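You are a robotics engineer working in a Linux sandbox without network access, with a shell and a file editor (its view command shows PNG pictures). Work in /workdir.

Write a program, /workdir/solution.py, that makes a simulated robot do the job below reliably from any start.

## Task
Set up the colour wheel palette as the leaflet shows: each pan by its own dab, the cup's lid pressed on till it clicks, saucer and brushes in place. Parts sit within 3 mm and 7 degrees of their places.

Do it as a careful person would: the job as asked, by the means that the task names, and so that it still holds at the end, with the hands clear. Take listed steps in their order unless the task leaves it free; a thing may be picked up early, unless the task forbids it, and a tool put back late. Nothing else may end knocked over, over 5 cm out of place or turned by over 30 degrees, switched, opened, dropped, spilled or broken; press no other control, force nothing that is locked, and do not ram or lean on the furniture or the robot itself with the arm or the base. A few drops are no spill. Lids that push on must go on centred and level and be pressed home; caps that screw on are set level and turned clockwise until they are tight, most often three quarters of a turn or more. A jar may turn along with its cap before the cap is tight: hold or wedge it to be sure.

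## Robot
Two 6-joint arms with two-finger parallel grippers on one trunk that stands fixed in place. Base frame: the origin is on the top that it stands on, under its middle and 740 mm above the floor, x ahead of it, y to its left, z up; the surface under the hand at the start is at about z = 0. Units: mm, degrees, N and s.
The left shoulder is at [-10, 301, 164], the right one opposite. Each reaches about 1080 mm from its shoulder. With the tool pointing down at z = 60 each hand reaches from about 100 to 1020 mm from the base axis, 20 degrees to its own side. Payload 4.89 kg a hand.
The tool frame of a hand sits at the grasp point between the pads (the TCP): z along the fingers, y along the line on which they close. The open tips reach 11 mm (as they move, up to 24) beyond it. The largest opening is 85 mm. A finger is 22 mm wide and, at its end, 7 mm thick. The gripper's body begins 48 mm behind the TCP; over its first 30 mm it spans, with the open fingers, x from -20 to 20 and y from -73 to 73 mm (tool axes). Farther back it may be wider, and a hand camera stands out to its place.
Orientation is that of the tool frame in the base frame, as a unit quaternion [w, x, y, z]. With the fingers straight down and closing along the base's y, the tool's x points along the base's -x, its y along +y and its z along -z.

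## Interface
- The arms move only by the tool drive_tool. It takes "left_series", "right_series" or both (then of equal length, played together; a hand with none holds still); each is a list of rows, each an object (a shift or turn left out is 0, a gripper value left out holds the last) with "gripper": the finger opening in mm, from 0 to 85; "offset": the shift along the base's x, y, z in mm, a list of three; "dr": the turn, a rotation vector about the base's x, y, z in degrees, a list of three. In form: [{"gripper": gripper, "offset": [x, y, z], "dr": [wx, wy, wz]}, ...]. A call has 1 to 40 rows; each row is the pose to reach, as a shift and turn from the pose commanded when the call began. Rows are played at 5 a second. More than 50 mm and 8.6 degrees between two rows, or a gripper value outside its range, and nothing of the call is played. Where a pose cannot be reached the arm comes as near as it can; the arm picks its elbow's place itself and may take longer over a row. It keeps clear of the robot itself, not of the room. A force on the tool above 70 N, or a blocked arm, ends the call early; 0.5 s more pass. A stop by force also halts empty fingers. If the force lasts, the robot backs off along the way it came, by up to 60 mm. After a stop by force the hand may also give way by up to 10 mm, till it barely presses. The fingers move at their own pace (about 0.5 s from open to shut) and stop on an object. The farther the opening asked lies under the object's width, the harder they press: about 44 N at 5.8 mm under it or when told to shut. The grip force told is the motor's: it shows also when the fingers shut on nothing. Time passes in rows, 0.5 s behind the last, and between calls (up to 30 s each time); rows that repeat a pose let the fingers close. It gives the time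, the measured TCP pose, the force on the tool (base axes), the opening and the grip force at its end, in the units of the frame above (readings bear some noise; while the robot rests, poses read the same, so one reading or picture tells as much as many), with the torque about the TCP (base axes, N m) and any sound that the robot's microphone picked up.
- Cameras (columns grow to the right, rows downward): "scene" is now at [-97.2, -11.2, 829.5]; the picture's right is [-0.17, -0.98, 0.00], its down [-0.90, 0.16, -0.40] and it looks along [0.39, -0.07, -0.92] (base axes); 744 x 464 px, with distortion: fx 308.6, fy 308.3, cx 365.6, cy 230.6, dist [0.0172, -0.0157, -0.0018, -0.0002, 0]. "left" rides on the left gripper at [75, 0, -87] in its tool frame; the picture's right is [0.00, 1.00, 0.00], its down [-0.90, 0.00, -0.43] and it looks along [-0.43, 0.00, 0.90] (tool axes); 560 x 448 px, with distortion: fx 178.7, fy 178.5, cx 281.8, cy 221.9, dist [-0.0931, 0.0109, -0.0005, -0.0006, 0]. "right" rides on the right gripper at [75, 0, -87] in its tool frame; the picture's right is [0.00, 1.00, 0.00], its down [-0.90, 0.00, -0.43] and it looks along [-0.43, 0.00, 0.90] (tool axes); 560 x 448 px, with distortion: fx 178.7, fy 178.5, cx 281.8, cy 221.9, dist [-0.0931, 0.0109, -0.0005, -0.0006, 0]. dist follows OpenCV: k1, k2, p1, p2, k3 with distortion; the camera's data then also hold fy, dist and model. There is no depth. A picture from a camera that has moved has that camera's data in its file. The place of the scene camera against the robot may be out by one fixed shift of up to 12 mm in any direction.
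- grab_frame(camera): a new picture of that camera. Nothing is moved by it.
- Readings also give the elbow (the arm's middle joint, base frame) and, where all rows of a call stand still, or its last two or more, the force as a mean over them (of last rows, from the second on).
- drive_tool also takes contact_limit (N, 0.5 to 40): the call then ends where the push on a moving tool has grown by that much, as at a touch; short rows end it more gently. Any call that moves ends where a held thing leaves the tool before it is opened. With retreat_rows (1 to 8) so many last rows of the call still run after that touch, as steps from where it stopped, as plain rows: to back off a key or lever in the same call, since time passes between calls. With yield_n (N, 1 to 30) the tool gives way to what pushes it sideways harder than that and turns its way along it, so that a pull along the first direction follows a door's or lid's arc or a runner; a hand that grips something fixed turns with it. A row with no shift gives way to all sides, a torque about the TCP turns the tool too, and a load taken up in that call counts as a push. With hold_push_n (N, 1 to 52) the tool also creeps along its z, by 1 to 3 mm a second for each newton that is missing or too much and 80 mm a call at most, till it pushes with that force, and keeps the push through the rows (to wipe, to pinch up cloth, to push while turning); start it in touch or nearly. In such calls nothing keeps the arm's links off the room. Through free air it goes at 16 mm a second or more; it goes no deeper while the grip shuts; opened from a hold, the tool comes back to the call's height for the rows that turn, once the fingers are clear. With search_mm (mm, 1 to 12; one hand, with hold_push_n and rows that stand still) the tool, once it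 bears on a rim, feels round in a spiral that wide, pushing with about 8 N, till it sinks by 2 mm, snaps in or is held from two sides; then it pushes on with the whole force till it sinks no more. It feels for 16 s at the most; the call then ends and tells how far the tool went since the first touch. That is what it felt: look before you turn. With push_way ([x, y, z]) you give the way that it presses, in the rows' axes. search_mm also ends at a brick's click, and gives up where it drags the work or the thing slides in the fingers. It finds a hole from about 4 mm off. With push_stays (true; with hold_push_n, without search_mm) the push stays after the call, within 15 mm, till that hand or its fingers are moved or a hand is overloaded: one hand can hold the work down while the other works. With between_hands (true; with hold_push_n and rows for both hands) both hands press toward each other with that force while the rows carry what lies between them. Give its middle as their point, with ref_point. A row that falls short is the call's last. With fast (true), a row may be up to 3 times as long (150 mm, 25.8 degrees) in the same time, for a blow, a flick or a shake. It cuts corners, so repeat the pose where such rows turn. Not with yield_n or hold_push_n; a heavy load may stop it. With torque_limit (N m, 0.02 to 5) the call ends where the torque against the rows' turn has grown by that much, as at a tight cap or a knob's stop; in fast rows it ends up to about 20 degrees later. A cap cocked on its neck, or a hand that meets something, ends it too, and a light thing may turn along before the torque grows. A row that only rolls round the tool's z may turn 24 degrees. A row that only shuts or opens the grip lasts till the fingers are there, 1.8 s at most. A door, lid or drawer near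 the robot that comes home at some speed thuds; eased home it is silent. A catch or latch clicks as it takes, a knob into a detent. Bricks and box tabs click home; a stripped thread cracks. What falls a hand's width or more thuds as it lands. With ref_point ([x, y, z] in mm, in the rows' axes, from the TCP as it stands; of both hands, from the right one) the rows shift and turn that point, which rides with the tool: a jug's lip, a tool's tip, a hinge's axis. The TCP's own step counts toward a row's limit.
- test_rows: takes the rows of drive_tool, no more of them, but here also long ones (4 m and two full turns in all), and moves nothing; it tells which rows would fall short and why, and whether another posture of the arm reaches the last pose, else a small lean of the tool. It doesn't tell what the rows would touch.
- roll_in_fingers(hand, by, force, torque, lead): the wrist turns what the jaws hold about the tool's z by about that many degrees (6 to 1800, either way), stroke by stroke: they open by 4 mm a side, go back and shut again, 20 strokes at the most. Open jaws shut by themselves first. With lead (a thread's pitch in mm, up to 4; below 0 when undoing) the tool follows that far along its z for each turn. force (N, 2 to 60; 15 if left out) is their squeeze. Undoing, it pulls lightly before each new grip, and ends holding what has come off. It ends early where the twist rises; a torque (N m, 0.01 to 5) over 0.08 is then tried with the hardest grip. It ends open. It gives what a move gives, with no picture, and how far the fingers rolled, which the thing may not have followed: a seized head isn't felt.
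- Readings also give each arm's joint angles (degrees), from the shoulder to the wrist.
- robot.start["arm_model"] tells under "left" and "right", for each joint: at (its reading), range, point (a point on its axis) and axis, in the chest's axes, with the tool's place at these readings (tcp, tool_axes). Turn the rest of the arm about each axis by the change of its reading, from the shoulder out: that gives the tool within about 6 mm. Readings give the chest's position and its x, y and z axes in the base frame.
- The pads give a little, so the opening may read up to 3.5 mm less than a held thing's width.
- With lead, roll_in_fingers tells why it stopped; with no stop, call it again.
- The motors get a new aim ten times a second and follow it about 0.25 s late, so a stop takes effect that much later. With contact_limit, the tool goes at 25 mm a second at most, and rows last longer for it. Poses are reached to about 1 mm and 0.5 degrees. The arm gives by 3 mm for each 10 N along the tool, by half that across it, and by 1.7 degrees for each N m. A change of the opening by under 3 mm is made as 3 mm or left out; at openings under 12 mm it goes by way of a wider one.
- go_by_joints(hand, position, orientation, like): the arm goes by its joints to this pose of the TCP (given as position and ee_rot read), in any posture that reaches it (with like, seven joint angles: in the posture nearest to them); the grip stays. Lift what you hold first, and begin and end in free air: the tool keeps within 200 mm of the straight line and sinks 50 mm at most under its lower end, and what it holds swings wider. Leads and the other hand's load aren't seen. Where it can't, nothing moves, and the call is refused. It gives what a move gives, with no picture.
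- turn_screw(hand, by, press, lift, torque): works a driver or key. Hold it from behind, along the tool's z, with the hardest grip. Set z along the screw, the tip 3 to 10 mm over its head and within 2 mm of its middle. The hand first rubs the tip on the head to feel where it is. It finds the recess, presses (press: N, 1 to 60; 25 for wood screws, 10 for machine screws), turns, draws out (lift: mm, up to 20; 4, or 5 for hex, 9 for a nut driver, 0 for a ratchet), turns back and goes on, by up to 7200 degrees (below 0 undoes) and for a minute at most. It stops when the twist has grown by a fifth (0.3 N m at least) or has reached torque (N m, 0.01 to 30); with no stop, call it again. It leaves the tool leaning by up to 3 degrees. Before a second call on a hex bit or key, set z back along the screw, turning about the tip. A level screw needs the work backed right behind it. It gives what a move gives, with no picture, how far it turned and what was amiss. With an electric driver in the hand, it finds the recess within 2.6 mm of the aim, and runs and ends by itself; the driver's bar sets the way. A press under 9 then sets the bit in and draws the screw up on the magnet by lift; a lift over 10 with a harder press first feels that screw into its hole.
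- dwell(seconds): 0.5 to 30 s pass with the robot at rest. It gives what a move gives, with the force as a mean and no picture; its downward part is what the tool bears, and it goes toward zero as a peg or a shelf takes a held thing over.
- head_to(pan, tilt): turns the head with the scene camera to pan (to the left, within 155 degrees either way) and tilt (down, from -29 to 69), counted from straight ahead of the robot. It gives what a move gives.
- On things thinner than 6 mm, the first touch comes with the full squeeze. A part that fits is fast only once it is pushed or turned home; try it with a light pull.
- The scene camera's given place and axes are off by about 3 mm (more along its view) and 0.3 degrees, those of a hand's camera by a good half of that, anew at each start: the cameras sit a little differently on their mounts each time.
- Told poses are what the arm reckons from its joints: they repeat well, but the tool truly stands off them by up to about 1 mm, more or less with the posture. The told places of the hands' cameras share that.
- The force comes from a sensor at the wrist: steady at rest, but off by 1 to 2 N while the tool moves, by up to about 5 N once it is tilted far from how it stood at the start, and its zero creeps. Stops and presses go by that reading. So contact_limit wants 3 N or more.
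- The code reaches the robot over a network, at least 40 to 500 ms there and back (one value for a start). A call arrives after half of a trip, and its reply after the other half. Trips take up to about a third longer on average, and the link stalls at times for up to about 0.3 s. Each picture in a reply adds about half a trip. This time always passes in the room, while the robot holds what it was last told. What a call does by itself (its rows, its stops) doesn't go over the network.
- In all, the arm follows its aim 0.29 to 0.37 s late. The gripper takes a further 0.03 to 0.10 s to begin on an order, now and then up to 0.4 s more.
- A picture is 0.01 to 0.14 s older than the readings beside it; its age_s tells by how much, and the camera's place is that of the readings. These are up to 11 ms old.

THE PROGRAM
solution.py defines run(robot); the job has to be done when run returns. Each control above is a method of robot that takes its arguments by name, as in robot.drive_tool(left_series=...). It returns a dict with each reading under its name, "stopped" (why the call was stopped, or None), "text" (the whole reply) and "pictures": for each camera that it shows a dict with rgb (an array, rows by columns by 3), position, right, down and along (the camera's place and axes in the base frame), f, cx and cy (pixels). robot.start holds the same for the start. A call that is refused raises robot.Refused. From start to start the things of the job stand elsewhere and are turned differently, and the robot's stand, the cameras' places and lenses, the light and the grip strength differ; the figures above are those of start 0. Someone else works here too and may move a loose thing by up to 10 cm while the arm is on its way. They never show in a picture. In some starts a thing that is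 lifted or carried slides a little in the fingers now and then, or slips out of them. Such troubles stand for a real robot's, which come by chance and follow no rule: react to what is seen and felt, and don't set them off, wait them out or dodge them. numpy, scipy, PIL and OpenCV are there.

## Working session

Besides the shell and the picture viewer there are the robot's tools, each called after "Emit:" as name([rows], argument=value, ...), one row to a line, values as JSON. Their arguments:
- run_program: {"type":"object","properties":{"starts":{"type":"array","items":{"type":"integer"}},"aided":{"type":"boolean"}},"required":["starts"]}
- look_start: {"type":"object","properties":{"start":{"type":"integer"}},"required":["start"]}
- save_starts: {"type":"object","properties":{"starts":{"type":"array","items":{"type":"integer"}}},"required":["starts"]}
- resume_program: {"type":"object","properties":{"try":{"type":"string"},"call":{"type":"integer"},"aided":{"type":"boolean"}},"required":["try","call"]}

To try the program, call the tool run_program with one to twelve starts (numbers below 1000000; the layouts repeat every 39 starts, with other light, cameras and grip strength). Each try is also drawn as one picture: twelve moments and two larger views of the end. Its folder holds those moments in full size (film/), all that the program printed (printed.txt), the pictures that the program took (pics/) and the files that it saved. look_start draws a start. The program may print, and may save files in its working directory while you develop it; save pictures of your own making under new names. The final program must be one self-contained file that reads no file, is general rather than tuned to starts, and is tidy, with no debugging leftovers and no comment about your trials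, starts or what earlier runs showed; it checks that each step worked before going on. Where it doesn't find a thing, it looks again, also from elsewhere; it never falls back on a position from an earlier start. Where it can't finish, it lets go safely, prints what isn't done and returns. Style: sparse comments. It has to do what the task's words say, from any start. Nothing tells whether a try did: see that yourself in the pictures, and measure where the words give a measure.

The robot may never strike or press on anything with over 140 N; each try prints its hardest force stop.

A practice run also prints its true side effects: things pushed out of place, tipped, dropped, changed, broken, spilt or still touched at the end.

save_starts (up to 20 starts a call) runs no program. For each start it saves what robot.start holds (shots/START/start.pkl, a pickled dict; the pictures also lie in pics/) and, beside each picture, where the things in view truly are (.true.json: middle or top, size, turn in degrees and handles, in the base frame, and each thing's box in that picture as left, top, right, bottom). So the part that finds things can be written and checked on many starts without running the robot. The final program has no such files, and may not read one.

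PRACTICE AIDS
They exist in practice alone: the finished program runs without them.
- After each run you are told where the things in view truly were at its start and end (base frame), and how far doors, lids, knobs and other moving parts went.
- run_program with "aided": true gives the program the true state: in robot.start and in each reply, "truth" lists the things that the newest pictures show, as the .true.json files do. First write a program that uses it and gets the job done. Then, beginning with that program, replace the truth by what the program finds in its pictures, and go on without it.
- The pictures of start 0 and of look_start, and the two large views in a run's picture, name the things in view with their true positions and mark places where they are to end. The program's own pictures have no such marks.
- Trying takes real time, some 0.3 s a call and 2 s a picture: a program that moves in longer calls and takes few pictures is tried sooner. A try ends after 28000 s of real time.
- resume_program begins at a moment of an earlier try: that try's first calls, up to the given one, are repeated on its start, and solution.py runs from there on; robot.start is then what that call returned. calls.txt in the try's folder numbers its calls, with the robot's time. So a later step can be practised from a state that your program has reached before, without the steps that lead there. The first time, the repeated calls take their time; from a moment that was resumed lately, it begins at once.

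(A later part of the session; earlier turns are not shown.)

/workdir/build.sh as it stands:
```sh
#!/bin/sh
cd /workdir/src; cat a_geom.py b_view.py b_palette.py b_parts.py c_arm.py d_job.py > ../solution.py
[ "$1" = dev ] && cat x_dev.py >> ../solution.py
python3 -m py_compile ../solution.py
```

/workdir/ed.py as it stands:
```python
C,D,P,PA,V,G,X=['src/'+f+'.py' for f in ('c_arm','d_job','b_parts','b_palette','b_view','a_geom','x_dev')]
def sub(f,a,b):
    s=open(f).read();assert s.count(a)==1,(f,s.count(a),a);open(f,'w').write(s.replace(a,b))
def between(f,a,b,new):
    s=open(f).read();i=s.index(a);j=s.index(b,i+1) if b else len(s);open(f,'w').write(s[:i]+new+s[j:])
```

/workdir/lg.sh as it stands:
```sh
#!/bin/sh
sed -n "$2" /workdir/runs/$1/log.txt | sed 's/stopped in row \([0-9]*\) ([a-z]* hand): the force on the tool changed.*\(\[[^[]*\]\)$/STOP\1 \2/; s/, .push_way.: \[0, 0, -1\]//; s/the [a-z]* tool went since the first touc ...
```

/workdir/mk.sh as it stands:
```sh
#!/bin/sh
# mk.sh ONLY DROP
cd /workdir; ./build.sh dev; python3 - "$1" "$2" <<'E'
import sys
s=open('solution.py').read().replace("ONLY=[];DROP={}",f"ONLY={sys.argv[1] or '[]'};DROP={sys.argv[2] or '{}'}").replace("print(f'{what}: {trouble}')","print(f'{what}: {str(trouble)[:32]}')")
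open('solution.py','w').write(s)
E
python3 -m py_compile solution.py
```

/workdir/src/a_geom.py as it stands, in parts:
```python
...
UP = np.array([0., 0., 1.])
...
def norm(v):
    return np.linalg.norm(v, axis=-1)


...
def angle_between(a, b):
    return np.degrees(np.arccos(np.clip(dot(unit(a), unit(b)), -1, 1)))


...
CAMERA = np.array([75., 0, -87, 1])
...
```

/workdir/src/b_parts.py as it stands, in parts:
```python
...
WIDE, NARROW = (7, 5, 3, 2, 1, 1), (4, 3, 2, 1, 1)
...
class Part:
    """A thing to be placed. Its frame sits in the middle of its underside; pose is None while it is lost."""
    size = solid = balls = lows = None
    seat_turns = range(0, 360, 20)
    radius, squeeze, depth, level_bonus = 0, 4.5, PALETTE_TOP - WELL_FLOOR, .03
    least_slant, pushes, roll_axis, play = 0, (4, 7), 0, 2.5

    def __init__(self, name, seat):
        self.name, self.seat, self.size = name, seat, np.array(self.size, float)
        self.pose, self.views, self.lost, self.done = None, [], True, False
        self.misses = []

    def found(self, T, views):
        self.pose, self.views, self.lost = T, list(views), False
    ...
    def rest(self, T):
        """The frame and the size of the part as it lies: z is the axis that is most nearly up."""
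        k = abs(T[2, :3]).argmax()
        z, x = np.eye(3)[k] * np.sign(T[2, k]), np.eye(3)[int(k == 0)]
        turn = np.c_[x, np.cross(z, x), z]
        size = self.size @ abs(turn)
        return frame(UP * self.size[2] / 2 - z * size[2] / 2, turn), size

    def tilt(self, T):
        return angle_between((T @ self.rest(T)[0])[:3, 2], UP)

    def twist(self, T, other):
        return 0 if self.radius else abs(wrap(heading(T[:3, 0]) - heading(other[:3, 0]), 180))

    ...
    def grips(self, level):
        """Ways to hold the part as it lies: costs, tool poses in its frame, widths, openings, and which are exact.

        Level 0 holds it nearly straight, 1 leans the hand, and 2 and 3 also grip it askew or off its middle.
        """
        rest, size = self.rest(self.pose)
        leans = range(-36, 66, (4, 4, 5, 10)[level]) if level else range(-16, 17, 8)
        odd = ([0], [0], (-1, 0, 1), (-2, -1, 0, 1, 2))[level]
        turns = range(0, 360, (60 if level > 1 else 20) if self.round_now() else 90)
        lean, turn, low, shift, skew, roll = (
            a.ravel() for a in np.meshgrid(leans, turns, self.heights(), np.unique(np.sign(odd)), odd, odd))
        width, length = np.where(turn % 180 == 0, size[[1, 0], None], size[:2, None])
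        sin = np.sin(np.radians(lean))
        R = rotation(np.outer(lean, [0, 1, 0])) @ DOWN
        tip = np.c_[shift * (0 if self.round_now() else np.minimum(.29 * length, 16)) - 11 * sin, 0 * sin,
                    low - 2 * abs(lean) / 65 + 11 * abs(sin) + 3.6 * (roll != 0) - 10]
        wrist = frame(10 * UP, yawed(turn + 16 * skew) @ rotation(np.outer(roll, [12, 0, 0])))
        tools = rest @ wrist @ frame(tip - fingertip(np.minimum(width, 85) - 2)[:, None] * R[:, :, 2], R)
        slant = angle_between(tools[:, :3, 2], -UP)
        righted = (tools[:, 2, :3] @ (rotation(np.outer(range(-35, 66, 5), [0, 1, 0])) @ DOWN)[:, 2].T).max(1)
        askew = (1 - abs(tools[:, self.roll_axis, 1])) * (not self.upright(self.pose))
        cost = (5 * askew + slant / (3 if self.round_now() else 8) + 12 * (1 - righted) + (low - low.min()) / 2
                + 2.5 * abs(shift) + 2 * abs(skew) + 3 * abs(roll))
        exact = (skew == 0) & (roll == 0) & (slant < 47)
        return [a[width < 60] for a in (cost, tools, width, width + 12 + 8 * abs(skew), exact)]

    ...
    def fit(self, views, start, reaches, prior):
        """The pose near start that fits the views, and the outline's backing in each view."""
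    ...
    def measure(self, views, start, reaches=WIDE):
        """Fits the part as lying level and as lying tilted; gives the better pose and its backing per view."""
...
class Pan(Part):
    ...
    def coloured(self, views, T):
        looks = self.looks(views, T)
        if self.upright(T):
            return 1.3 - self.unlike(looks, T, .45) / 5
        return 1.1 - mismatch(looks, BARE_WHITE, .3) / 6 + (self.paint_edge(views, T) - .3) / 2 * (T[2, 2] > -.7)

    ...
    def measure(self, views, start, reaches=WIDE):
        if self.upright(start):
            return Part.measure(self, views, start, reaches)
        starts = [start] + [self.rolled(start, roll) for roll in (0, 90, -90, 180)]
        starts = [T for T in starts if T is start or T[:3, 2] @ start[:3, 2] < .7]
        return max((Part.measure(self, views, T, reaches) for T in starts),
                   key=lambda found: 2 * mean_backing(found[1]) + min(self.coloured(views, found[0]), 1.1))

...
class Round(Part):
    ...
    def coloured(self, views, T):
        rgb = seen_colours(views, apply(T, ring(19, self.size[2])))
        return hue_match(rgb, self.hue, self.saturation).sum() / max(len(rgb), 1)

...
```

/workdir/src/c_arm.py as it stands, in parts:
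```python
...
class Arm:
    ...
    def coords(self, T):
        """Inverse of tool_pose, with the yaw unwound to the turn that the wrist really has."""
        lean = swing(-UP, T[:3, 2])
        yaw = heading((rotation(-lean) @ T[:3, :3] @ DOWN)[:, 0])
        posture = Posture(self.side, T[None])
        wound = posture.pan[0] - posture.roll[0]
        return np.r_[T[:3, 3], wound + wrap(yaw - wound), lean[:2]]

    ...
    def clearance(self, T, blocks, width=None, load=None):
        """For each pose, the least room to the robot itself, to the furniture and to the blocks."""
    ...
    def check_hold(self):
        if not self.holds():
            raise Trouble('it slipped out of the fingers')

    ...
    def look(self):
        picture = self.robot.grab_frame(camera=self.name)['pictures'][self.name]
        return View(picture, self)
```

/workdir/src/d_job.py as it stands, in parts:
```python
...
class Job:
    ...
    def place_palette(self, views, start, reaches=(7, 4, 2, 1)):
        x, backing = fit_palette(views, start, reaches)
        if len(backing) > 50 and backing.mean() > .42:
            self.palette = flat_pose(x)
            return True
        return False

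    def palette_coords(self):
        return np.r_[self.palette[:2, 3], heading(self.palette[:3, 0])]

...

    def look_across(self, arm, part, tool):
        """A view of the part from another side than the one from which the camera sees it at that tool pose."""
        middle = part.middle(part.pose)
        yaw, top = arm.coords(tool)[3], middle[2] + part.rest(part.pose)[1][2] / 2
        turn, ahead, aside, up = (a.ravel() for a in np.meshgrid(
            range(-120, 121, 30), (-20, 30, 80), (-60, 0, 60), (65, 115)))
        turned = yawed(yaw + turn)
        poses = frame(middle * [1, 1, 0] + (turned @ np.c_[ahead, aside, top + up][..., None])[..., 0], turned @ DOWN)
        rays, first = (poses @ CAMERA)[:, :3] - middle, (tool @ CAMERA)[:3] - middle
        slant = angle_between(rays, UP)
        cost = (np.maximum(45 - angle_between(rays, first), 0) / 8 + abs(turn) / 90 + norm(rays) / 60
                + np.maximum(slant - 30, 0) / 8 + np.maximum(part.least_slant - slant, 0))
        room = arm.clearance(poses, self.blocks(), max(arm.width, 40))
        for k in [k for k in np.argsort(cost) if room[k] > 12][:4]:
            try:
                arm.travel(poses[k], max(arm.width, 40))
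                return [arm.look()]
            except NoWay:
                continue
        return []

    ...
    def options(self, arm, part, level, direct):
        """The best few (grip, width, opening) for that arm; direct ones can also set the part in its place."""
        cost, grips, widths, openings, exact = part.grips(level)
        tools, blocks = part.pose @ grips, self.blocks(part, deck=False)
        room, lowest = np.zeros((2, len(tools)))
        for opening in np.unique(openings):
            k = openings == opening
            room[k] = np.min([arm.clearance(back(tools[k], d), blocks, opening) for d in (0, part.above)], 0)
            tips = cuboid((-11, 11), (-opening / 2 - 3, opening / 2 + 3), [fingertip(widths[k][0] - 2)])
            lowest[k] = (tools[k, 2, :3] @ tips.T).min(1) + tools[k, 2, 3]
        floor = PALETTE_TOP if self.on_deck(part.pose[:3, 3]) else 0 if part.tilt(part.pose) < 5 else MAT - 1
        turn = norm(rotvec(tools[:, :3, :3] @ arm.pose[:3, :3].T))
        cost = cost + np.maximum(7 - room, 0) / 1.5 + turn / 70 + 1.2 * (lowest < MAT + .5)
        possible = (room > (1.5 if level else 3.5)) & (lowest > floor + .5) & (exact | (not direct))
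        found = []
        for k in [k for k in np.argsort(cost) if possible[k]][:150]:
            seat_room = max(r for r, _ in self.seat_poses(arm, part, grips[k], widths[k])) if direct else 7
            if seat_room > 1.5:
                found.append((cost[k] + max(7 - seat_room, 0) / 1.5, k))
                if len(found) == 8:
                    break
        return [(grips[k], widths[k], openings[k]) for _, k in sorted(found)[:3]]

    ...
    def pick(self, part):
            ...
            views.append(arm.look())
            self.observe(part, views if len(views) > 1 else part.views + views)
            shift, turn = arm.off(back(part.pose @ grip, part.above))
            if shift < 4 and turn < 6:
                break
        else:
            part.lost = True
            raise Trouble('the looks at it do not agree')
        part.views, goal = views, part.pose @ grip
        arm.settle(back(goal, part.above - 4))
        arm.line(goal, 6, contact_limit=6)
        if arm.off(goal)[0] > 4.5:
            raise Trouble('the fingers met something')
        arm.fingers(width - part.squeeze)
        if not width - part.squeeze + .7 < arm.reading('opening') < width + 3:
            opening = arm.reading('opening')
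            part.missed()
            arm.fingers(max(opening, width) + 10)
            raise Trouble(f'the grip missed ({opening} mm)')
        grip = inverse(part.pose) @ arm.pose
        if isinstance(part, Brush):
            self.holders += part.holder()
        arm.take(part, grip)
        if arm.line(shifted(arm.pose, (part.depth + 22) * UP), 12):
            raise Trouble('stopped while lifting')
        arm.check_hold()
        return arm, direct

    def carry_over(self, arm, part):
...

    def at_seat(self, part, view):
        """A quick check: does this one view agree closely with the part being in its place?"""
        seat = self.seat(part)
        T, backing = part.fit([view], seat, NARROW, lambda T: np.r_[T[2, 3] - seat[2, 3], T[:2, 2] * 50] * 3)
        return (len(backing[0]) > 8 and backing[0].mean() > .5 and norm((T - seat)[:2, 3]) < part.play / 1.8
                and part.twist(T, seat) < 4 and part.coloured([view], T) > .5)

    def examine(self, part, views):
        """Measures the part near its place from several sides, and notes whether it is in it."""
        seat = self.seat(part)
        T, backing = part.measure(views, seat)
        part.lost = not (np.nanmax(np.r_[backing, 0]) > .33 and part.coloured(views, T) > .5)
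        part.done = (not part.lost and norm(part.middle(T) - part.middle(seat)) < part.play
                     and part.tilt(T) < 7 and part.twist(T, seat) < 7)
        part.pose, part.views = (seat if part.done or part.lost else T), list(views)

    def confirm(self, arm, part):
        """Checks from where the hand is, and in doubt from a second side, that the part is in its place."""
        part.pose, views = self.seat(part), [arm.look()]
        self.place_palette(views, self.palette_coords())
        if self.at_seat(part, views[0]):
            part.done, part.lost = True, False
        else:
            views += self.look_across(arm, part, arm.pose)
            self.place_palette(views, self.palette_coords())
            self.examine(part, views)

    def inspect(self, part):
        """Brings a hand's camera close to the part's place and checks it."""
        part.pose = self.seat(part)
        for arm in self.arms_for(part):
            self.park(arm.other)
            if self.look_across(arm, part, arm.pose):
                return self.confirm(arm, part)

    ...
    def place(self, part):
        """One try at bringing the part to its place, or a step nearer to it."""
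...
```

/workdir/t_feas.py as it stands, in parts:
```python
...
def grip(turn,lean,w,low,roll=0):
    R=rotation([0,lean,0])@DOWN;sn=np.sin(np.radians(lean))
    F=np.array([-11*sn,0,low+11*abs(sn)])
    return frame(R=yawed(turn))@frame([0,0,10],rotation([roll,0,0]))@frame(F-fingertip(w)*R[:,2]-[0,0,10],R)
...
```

```bash
cd /workdir && cat src/a_geom.py | sed -n 1,60p; cat > e.py <<'E'
from ed import *
between(D,"    def look_across(","        turn, ahead",'''    def look_across(self, arm, part, *tools):
        """A view of the part from another side than those from which the camera sees it at these tool poses."""
        middle = part.middle(part.pose)
        yaw, top = arm.coords(tools[-1])[3], middle[2] + part.rest(part.pose)[1][2] / 2
''')
between(D,"        rays, first = (poses","        room = arm.clearance(poses",'''        rays = (poses @ CAMERA)[:, :3] - middle
        apart = np.min([angle_between(rays, (tool @ CAMERA)[:3] - middle) for tool in tools], 0)
        slant = angle_between(rays, UP)
        cost = (np.maximum(45 - apart, 0) / 8 + abs(turn) / 90 + norm(rays) / 60
                + np.maximum(slant - 30, 0) / 8 + np.maximum(part.least_slant - slant, 0))
''')
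between(D,"    def at_seat(","    def inspect(",'''    def at_seat(self, part, view):
        """A quick check: does this one view agree closely with the part being in its place?"""
        seat = self.seat(part)
        T, backing = part.fit([view], seat, NARROW, lambda T: np.r_[T[2, 3] - seat[2, 3], T[:2, 2] * 50] * 3)
        return (len(backing[0]) > 8 and backing[0].mean() > .5 and norm((T - seat)[:2, 3]) < part.play / 2
                and part.twist(T, seat) < 4 and part.coloured([view], T) > .5)

    def examine(self, part, views):
        """Measures the part near its place from several sides, and notes whether it is in it."""
        seat = self.seat(part)
        T, backing = part.measure(views, seat)
        x, y, z = part.middle(T) - part.middle(seat)
        part.lost = not (np.nanmax(np.r_[backing, 0]) > .33 and part.coloured(views, T) > .5 and z > -5)
        part.done = (not part.lost and norm([x, y, max(z, z / -2)]) < part.play
                     and part.tilt(T) < 11 and part.twist(T, seat) < 7)
        part.pose, part.views = (seat if part.done or part.lost else T), list(views)

    def confirm(self, arm, part):
        """Checks from two sides, and in doubt from a third, that the part is in its place."""
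        views = [arm.look()]
        for _ in range(2):
            part.pose = self.seat(part)
            views += self.look_across(arm, part, *(view.tool for view in views))
            self.place_palette(views, self.palette_coords())
            self.examine(part, views)
            if part.done:
                return

''')
sub(P,"0, (4, 7), 0, 2.5","0, (4, 7), 0, 2.8")
E
python3 e.py && ./mk.sh "" ""
```

```text
"""Sets up the colour wheel palette: twelve pans, the cup with its lid, the saucer and two brushes."""
import re

import cv2
import numpy as np
from scipy.optimize import linear_sum_assignment
from scipy.spatial.transform import Rotation

UP = np.array([0., 0., 1.])
DOWN = np.diag([-1., 1., -1.])


# ---------------------------------------------------------------- geometry

def norm(v):
    return np.linalg.norm(v, axis=-1)


def unit(v):
    return v / np.maximum(norm(v), 1e-9)[..., None]


def dot(a, b):
    return (a * b).sum(-1)


def rotation(v):
    return Rotation.from_rotvec(np.array(v, float), degrees=True).as_matrix()


def rotvec(R):
    return Rotation.from_matrix(R).as_rotvec(degrees=True)


def yawed(angle):
    return rotation(np.multiply.outer(angle, UP))


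def frame(p=(0, 0, 0), R=np.eye(3)):
    p = np.asarray(p, float)
    T = np.zeros(np.broadcast_shapes(p.shape[:-1], R.shape[:-2]) + (4, 4))
    T[..., :3, :3], T[..., :3, 3], T[..., 3, 3] = R, p, 1
    return T


def inverse(T):
    return np.linalg.inv(T)


def apply(T, points):
    return np.asarray(points, float) @ T[:3, :3].T + T[:3, 3]


def shifted(T, by):
    return frame(T[..., :3, 3] + by, T[..., :3, :3])


def angle_between(a, b):
    return np.degrees(np.arccos(np.clip(dot(unit(a), unit(b)), -1, 1)))
```

```bash
cd /workdir && n=$(grep -n "reach.*purple" runs/021_start96/log.txt | head -1 | cut -d: -f1); ./lg.sh 021_start96 "$((n-1)),$((n+42))p" 170; echo; n=$(grep -n "grip missed" runs/021_start67/log.txt | head -1 | cut -d: -f1); ./lg.sh 021_start67 "$((n-6)),$((n+8))p" 170; echo;  n=$(grep -n "stopped on the way" runs/021_start44/log.txt | head -1 | cut -d: -f1); ./lg.sh 021_start44 "$((n-6)),$((n+6))p" 170
```

```text
 271.0   obs [ 335.4 -326.    13.6] t0 err [ 0.4  0.  -0.4] y-0 truetilt 0 b [75. 74. 84.] c 1.06
 275.5 reach #188 purple pan right [ 333.9 -330.8   38.8 -187.7   11.4   -5.5] slant 13 34.0 False
 275.5   obs [ 335.5 -325.9   13.4] t0 err [ 0.5  0.1 -0.6] y-0 truetilt 0 b [83. 76.] c 1.1
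 276.6    #191 {'contact_limit': 6} z 38.5 F [0.0, 0.5, 0.5] o 46.0
 278.1    #192 {} z 42.8 F [-0.2, 0.1, 2.3] o 29.7  row 2 : the held thing left the tool []
 281.7 !! pick purple pan the grip missed (29.7 mm)
 281.7    #194 {'contact_limit': 15} z 81.5 F [0.0, 0.2, -0.2] o 43.6
 308.9 survey [268.1   3.2  -7.4] [array([ 0.3,  1. , -1.5]), array([-2.2,  2. , -0.6])] lost []
 318.6   obs [ 336.7 -325.    13.2] t0 err [ 0.7 -0.  -0.8] y1 truetilt 0 b [70. 73. 83.] c 1.07
 323.2 reach #218 purple pan right [ 335.3 -329.8   38.3 -185.9   11.5   -5.2] slant 13 34.0 False
 323.2   obs [ 336.6 -324.8   13.7] t0 err [ 0.6  0.2 -0.3] y1 truetilt 0 b [84. 82.] c 1.08
 324.3    #221 {'contact_limit': 6} z 39.5 F [0.1, 0.2, 0.7] o 46.4
 328.1    #223 {} z 67.4 F [-0.3, 0.6, 0.4] o 29.3  row 3 : the held thing left the tool []
 329.4 !! pick purple pan stopped while lifting
 330.7    #225 {'contact_limit': 15} z 106.4 F [-0.3, 0.4, 0.1] o 41.1
 357.7 survey [268.8   3.8  -7.5] [array([ 0.3,  1. , -1.5]), array([-2.2,  2. , -0.6])] lost []
 367.5   obs [ 334.  -324.2   14.1] t0 err [ 0.  -0.2  0.1] y-1 truetilt 0 b [73. 68. 85.] c 1.07
 371.9 reach #249 purple pan right [ 332.8 -329.1   39.3 -185.    11.6   -5. ] slant 13 34.0 False
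 371.9   obs [ 334.1 -324.3   13.6] t0 err [ 0.1 -0.3 -0.4] y-0 truetilt 0 b [85. 78.] c 1.07
 373.1    #252 {'contact_limit': 6} z 38.2 F [0.3, 0.0, 0.1] o 46.4
 378.1   picked 33.7 15.0 [-1.2  1.9 34.4]
 378.1    #256 {} z 200.1 F [0.3, 0.7, 0.3] o 29.9  row 8 : the held thing left the tool ['heard: thud']
 380.7 !! set_aside  stopped on the way: stopped in row 8 (right hand): the held thing left the tool; the commanded pose is now the measured one
 405.8 survey [268.6   3.8  -7.5] [array([ 0.3,  1. , -1.5]), array([-2.2,  2. , -0.6])] lost []
 425.8   obs [ 331.4 -304.2   14.6] t180 err [ 0.4 -0.2  0.6] y0 truetilt 180 b [53. 50. 49.] c 0.73
 431.5 reach #282 purple pan right [ 332.  -292.3   31.2   87.1  -64.     3.3] slant 116 22.0 False
 431.5   obs [ 331.3 -305.4   10.1] t180 err [ 0.3 -1.4 -3.9] y0 truetilt 180 b [47. 42.] c 0.63
 432.9    #285 {'contact_limit': 6} z 26.6 F [1.1, 2.1, -0.3] o 34.1
 437.3   picked 22.0 17.6 [-2.7 -0.3 14. ]
 443.2    #290 {'contact_limit': 4} z 27.5 F [0.2, 0.8, 0.9] o 22.0  row 18 :  []
 448.8    #292 {'contact_limit': 15} z 69.2 F [1.0, 0.9, -0.6] o 29.3
 451.4   aside done
 455.0   obs [ 490.8 -392.    17.7] t90 err [ 0.8 -0.   0.7] y41 truetilt 90 b [18.] c 0.81
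 465.4 reach #299 purple pan right [ 489.8 -388.5   34.6  -74.7  -15.4   -4.2] slant 75 22.0 False
 465.4   obs [ 489.8 -391.1   16.5] t90 err [-0.2  0.9 -0.5] y65 truetilt 90 b [21. 16.] c 0.71
 466.8    #302 {'contact_limit': 6} z 33.7 F [1.0, 0.4, 0.4] o 43.1
 472.4   picked 24.4 16.1 [-5.6 -2.3 19.6]
 475.4    #307 {'contact_limit': 4} z 24.3 F [0.8, 1.9, 0.0] o 24.4  row 17 :  []
 480.7    #309 {'contact_limit': 15} z 40.3 F [0.1, 2.2, -1.3] o 31.2
 482.6   aside done
 485.2   obs [ 490.5 -390.4    8. ] t0 err [ 0.5 -0.4 -0. ] y0 truetilt 0 b [86.] c 1.1
 490.6 reach #315 purple pan right [ 490.5 -390.4   31.4 -145.    -0.    -0. ] slant 0 34.0 True
 490.6   obs [ 488.9 -391.1    7.5] t0 err [-1.1 -1.1 -0.5] y-0 truetilt 0 b [86. 70.] c 0.83
 491.7    #318 {'contact_limit': 6} z 31.3 F [0.9, 0.9, 0.5] o 46.0

 262.5   SEATED pink pan [-0.4 -0.  -0. ] 0 0.73 0.97 [335.5 -55.9  17. ] t0 err [0.5 0.1 0. ] y0 truetilt 0
 271.0   obs [ 329.1 -418.3   14.6] t0 err [ 0.1 -0.3  0.6] y-1 truetilt 0 b [70. 53. 70.] c 1.2
 276.1 reach #203 beige pan right [ 328.9 -413.5   39.4 -175.7  -12.     0.1] slant 12 34.0 False
 276.1   obs [ 329.  -418.3   14.1] t0 err [ 0.  -0.3  0.1] y-0 truetilt 0 b [69. 78.] c 1.13
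 277.6    #206 {'contact_limit': 6} z 38.9 F [0.7, 0.1, 0.3] o 46.4
 279.1    #207 {} z 41.8 F [0.6, -0.1, 0.7] o 30.0  row 2 : the held thing left the tool []
 282.4 !! pick beige pan the grip missed (30.0 mm)
 282.4    #209 {'contact_limit': 15} z 80.3 F [0.7, -0.9, 0.1] o 44.1
 310.6 survey [263.9 -43.1 -10.8] [array([1.1, 1.3, 0.3]), array([ 0.5, -0.8, -3.1])] lost []
 319.4   obs [ 330.6 -422.3   12.6] t0 err [ 0.6 -1.3 -1.4] y-1 truetilt 0 b [73. 57. 75.] c 1.08
 324.4 reach #233 beige pan right [ 331.2 -431.6   36.4  -86.1   43.9    3. ] slant 44 22.0 True
 324.4   obs [ 330.3 -421.9   13.4] t0 err [ 0.3 -0.9 -0.6] y-1 truetilt 0 b [81. 69.] c 1.22
 326.7    #237 {'contact_limit': 6} z 37.4 F [1.1, 1.9, -0.3] o 33.8
 331.1   picked 22.0 19.9 [-15.9  -0.4  29.2]
 336.6   in hand [-15.7  -0.1  29.1] [195.7 -66.7  45.8] t0 err [ 0.7  0.3 -0.2] y0 truetilt 0 pal [265.3 -43.  -10.8]

 261.0   obs [287.8 280.2  14.2] t0 err [0.8 0.2 0.2] y-0 truetilt 0 b [66. 62.] c 0.64
 262.7 reach #197 pink pan left [287.8 280.2  35.7  89.    0.   -0.1] slant 0 34.0 True
 262.7   obs [287.9 280.1  14. ] t0 err [ 0.9  0.1 -0. ] y-0 truetilt 0 b [64. 56. 75.] c 1.05
 265.2    #201 {'contact_limit': 6} z 35.8 F [-0.3, 0.1, 0.5] o 46.5
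 269.6   picked 33.9 17.8 [-0.2  0.4 29.9]
 269.6    #205 {} z 76.9 F [-0.7, 0.6, 0.6] o 29.7  row 5 : the held thing left the tool []
 271.4 !! insert pink pan stopped on the way: stopped in row 5 (left hand): the held thing left the tool; the commanded pose is now the measured one
 272.7    #207 {'contact_limit': 15} z 116.7 F [-0.2, -0.1, 0.1] o 41.7
 297.0 survey [315.6 -30.6 -91.6] [array([-0.4,  2.4, -2. ]), array([-0.1,  1.7, -0.7])] lost [] 
      wash brush [ 361.8 -369.8   76. ] t0 err [ 3.8 -5.8  0. ] y0 truetilt 0
 303.2   obs [290.2 261.2  14.7] t9 err [0.2 1.2 0.7] y-2 truetilt 0 b [67. 71. 83.] c 1.19
 307.2 reach #230 pink pan left [291.7 258.   35.9  81.9   8.5   3.9] slant 0 34.0 True
 307.2   obs [290.8 260.3  14.3] t0 err [0.8 0.3 0.3] y-1 truetilt 0 b [68. 73.] c 0.63
```

```bash
cd /workdir && cat t_f3.py; grep -n "def fingertip" -A22 src/a_geom.py
```

```text
from dev import *
import json
from multiprocessing import Pool
def truth(s):
    T={}
    for c in ('scene','left','right'):
        for u in json.load(open(f'shots/{s}/pics/000_{c}.true.json'))['things']: T[u['name']]=u
    return T
class Rb:
    class Refused(Exception): pass
    def test_rows(s,**k): return {'text':''}
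def setpose(job,arm,T):
    job.state[arm.name+'_position']=T[:3,3].tolist();q=Rotation.from_matrix(T[:3,:3]).as_quat();job.state[arm.name+'_ee_rot']=[q[3],*q[:3]]
def mkjob(s):
    r=Rb();r.start=pickle.load(open(f'shots/{s}/start.pkl','rb'));job=Job(r);T=truth(s);u=T['colour wheel palette']
    c=np.array(u['centre'])+12*yawed(u['yaw'])[:,0];job.palette=flat_pose([c[0],c[1],u['yaw']]);job.middle_y=c[1];job.surveys=1
    for p in job.parts:
        u=T.get(tname(p))
        if u: p.found(frame(np.array(u['centre'])-UP*p.size[2]/2,yawed(u['yaw'])),[])
    def park(arm): setpose(job,arm,tool_pose([370,job.middle_y+arm.side*400,220,90*arm.side,0,0]))
    job.park=park
    for a in job.arms: park(a)
    return job,T
def one(s):
    job,T=mkjob(s);out=[]
    for p in job.parts:
        if p.pose is None: out.append(f'{p.name}?');continue
        try:
            for n,(arm,g,w,o,d) in enumerate(job.grip_choices(p)):
                goal=p.pose@g
                if arm.plan(back(goal,p.above),o):
                    room=min(arm.clearance(back(goal,k),job.blocks(p,False),o)[0] for k in (0,p.above));sl=angle_between(g[:3,2],-UP)
                    if not d or room<4 or sl>25 or n: out.append(f'{p.name} {p.pose[:2,3].round()} y{heading(p.pose[:3,0]):.0f} t{T[tname(p)]["tilt"]} n{n} {arm.name} d{d} room{room:.1f} sl{sl:.0f}')
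                    break
        except Trouble as e: out.append(f'!!!! {p.name} {p.pose[:2,3].round()} y{heading(p.pose[:3,0]):.0f} t{T[tname(p)]["tilt"]}')
        if isinstance(p,Brush): job.holders+=p.holder()
        p.pose=job.seat(p);p.done=True
    return s,out
if __name__=='__main__':
    with Pool(4) as P:
        for s,out in P.imap(one,[int(a) for a in sys.argv[1:]] or range(39)):
            print(s,' | '.join(out),flush=True)
89:def fingertip(width):
90-    """How far the fingertips reach beyond the TCP at this opening."""
91-    return np.sqrt(57.15 ** 2 - (width / 2 - 5) ** 2) - 32.6
92-
93-
94-def hand_balls(width):
95-    """The hand with its camera as balls (x, y, z, radius) in the tool frame."""
96-    tip, half = fingertip(width), width / 2
97-    balls = [(0, 0, -76, 28), (0, 0, -115, 42), (0, 0, -158, 45), (0, 0, -200, 45), (76, 0, -108, 26)]
98-    balls += [(-46, y, z, 12.5) for y in (-13, 0, 13) for z in (-98, -112)]
99-    for s in (-1, 1):
100-        balls += [(x, s * (half + 3.5), tip - back, 4.2) for x in (-7.5, 0, 7.5) for back in (3.5, 14)]
101-        balls += [(0, s * (half + 8), tip - 27, 11), (0, s * (half + 18), tip - 48, 17), (0, s * 50, -72, 21)]
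102-    return np.array(balls, float)
103-
104-
105-def segment_distance(p, a, b):
106-    t = np.clip(dot(p - a, b - a) / dot(b - a, b - a), 0, 1)
107-    return norm(p - a - t[..., None] * (b - a))
108-
109-
110-def block(at, top, radius=0., half=(0., 0.), yaw=0.):
111-    """An upright obstacle whose footprint is a rectangle grown by radius."""
```

```bash
cd /workdir && python3 t_f3.py > tmp/f3_old.txt; cat > e.py <<'E'
from ed import *
sub(P,'''        sin = np.sin(np.radians(lean))
''','''        sin, uneven = np.sin(np.radians(lean)), width / 2 * np.sin(np.radians(12 * abs(roll)))
        low = np.maximum(low, uneven + 1.5)
''')
sub(P," + 3.6 * (roll != 0) - 10]"," - 10]")
sub(P,'''        return [a[width < 60] for a in''','''        sound = (width < 60) & (low + uneven < size[2] - 4.6)
        return [a[sound] for a in''')
sub(P,"        self.misses = []\n","        self.misses, self.failed_grips = [], []\n")
sub(D,'''        possible = (room >''','''        for grip in part.failed_grips:
            cost += 2.5 * ((abs(grips[:, :3, 1] @ grip[:3, 1]) > .99) & (norm((grips - grip)[:, :3, 3]) < 4))
        possible = (room >''')
sub(D,'''        part.views, goal = views, part.pose @ grip
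''','''        part.views, goal = views, part.pose @ grip
        part.failed_grips.append(grip)
''')
sub(D,'''        arm.check_hold()
        return arm, direct''','''        arm.check_hold()
        part.failed_grips.pop()
        return arm, direct''')
E
python3 e.py && python3 t_f3.py > tmp/f3_new.txt; grep -c '!!!!' tmp/f3_old.txt tmp/f3_new.txt; diff tmp/f3_old.txt tmp/f3_new.txt | cut -c1-420 | head -30; grep -o 'dFalse' tmp/f3_new.txt | wc -l
```

```text
tmp/f3_old.txt:0
tmp/f3_new.txt:0
6c6
< 5 purple pan [ 316. -343.] y-36 t0 n0 right dFalse room11.9 sl20 | beige pan [ 280. -415.] y7 t0 n0 right dTrue room4.3 sl32 | lid? | saucer?
---
> 5 purple pan [ 316. -343.] y-36 t0 n0 right dFalse room8.4 sl20 | beige pan [ 280. -415.] y7 t0 n0 right dTrue room4.3 sl32 | lid? | saucer?
19c19
< 18 purple pan [ 335. -326.] y83 t0 n0 right dFalse room3.5 sl13 | brown pan? | lid?
---
> 18 purple pan [ 335. -326.] y83 t0 n0 right dFalse room2.7 sl13 | brown pan? | lid?
29c29
< 28 purple pan [ 303. -365.] y-156 t0 n0 right dTrue room2.7 sl0 | beige pan [ 329. -418.] y95 t0 n0 right dFalse room5.0 sl12 | lid? | saucer?
---
> 28 purple pan [ 303. -365.] y-156 t0 n0 right dTrue room2.7 sl0 | beige pan [ 329. -418.] y95 t0 n0 right dFalse room4.3 sl12 | lid? | saucer?
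36,37c36,37
< 35 brown pan [ 179. -437.] y-139 t12 n0 right dFalse room1.6 sl28 | lid? | saucer?
< 36 blue pan [216. 396.] y30 t14 n0 left dTrue room11.2 sl32 | beige pan [ 322. -425.] y-150 t0 n0 right dFalse room11.8 sl16 | brown pan [ 210. -375.] y-17 t0 n0 right dTrue room7.4 sl32 | lid? | saucer?
---
> 35 brown pan [ 179. -437.] y-139 t12 n0 right dFalse room1.7 sl65 | lid? | saucer?
> 36 blue pan [216. 396.] y30 t14 n0 left dTrue room11.2 sl32 | beige pan [ 322. -425.] y-150 t0 n0 right dFalse room8.3 sl16 | brown pan [ 210. -375.] y-17 t0 n0 right dTrue room7.4 sl32 | lid? | saucer?
18
```

```bash
cd /workdir && ./mk.sh "" ""
```

```text
(no output)
```

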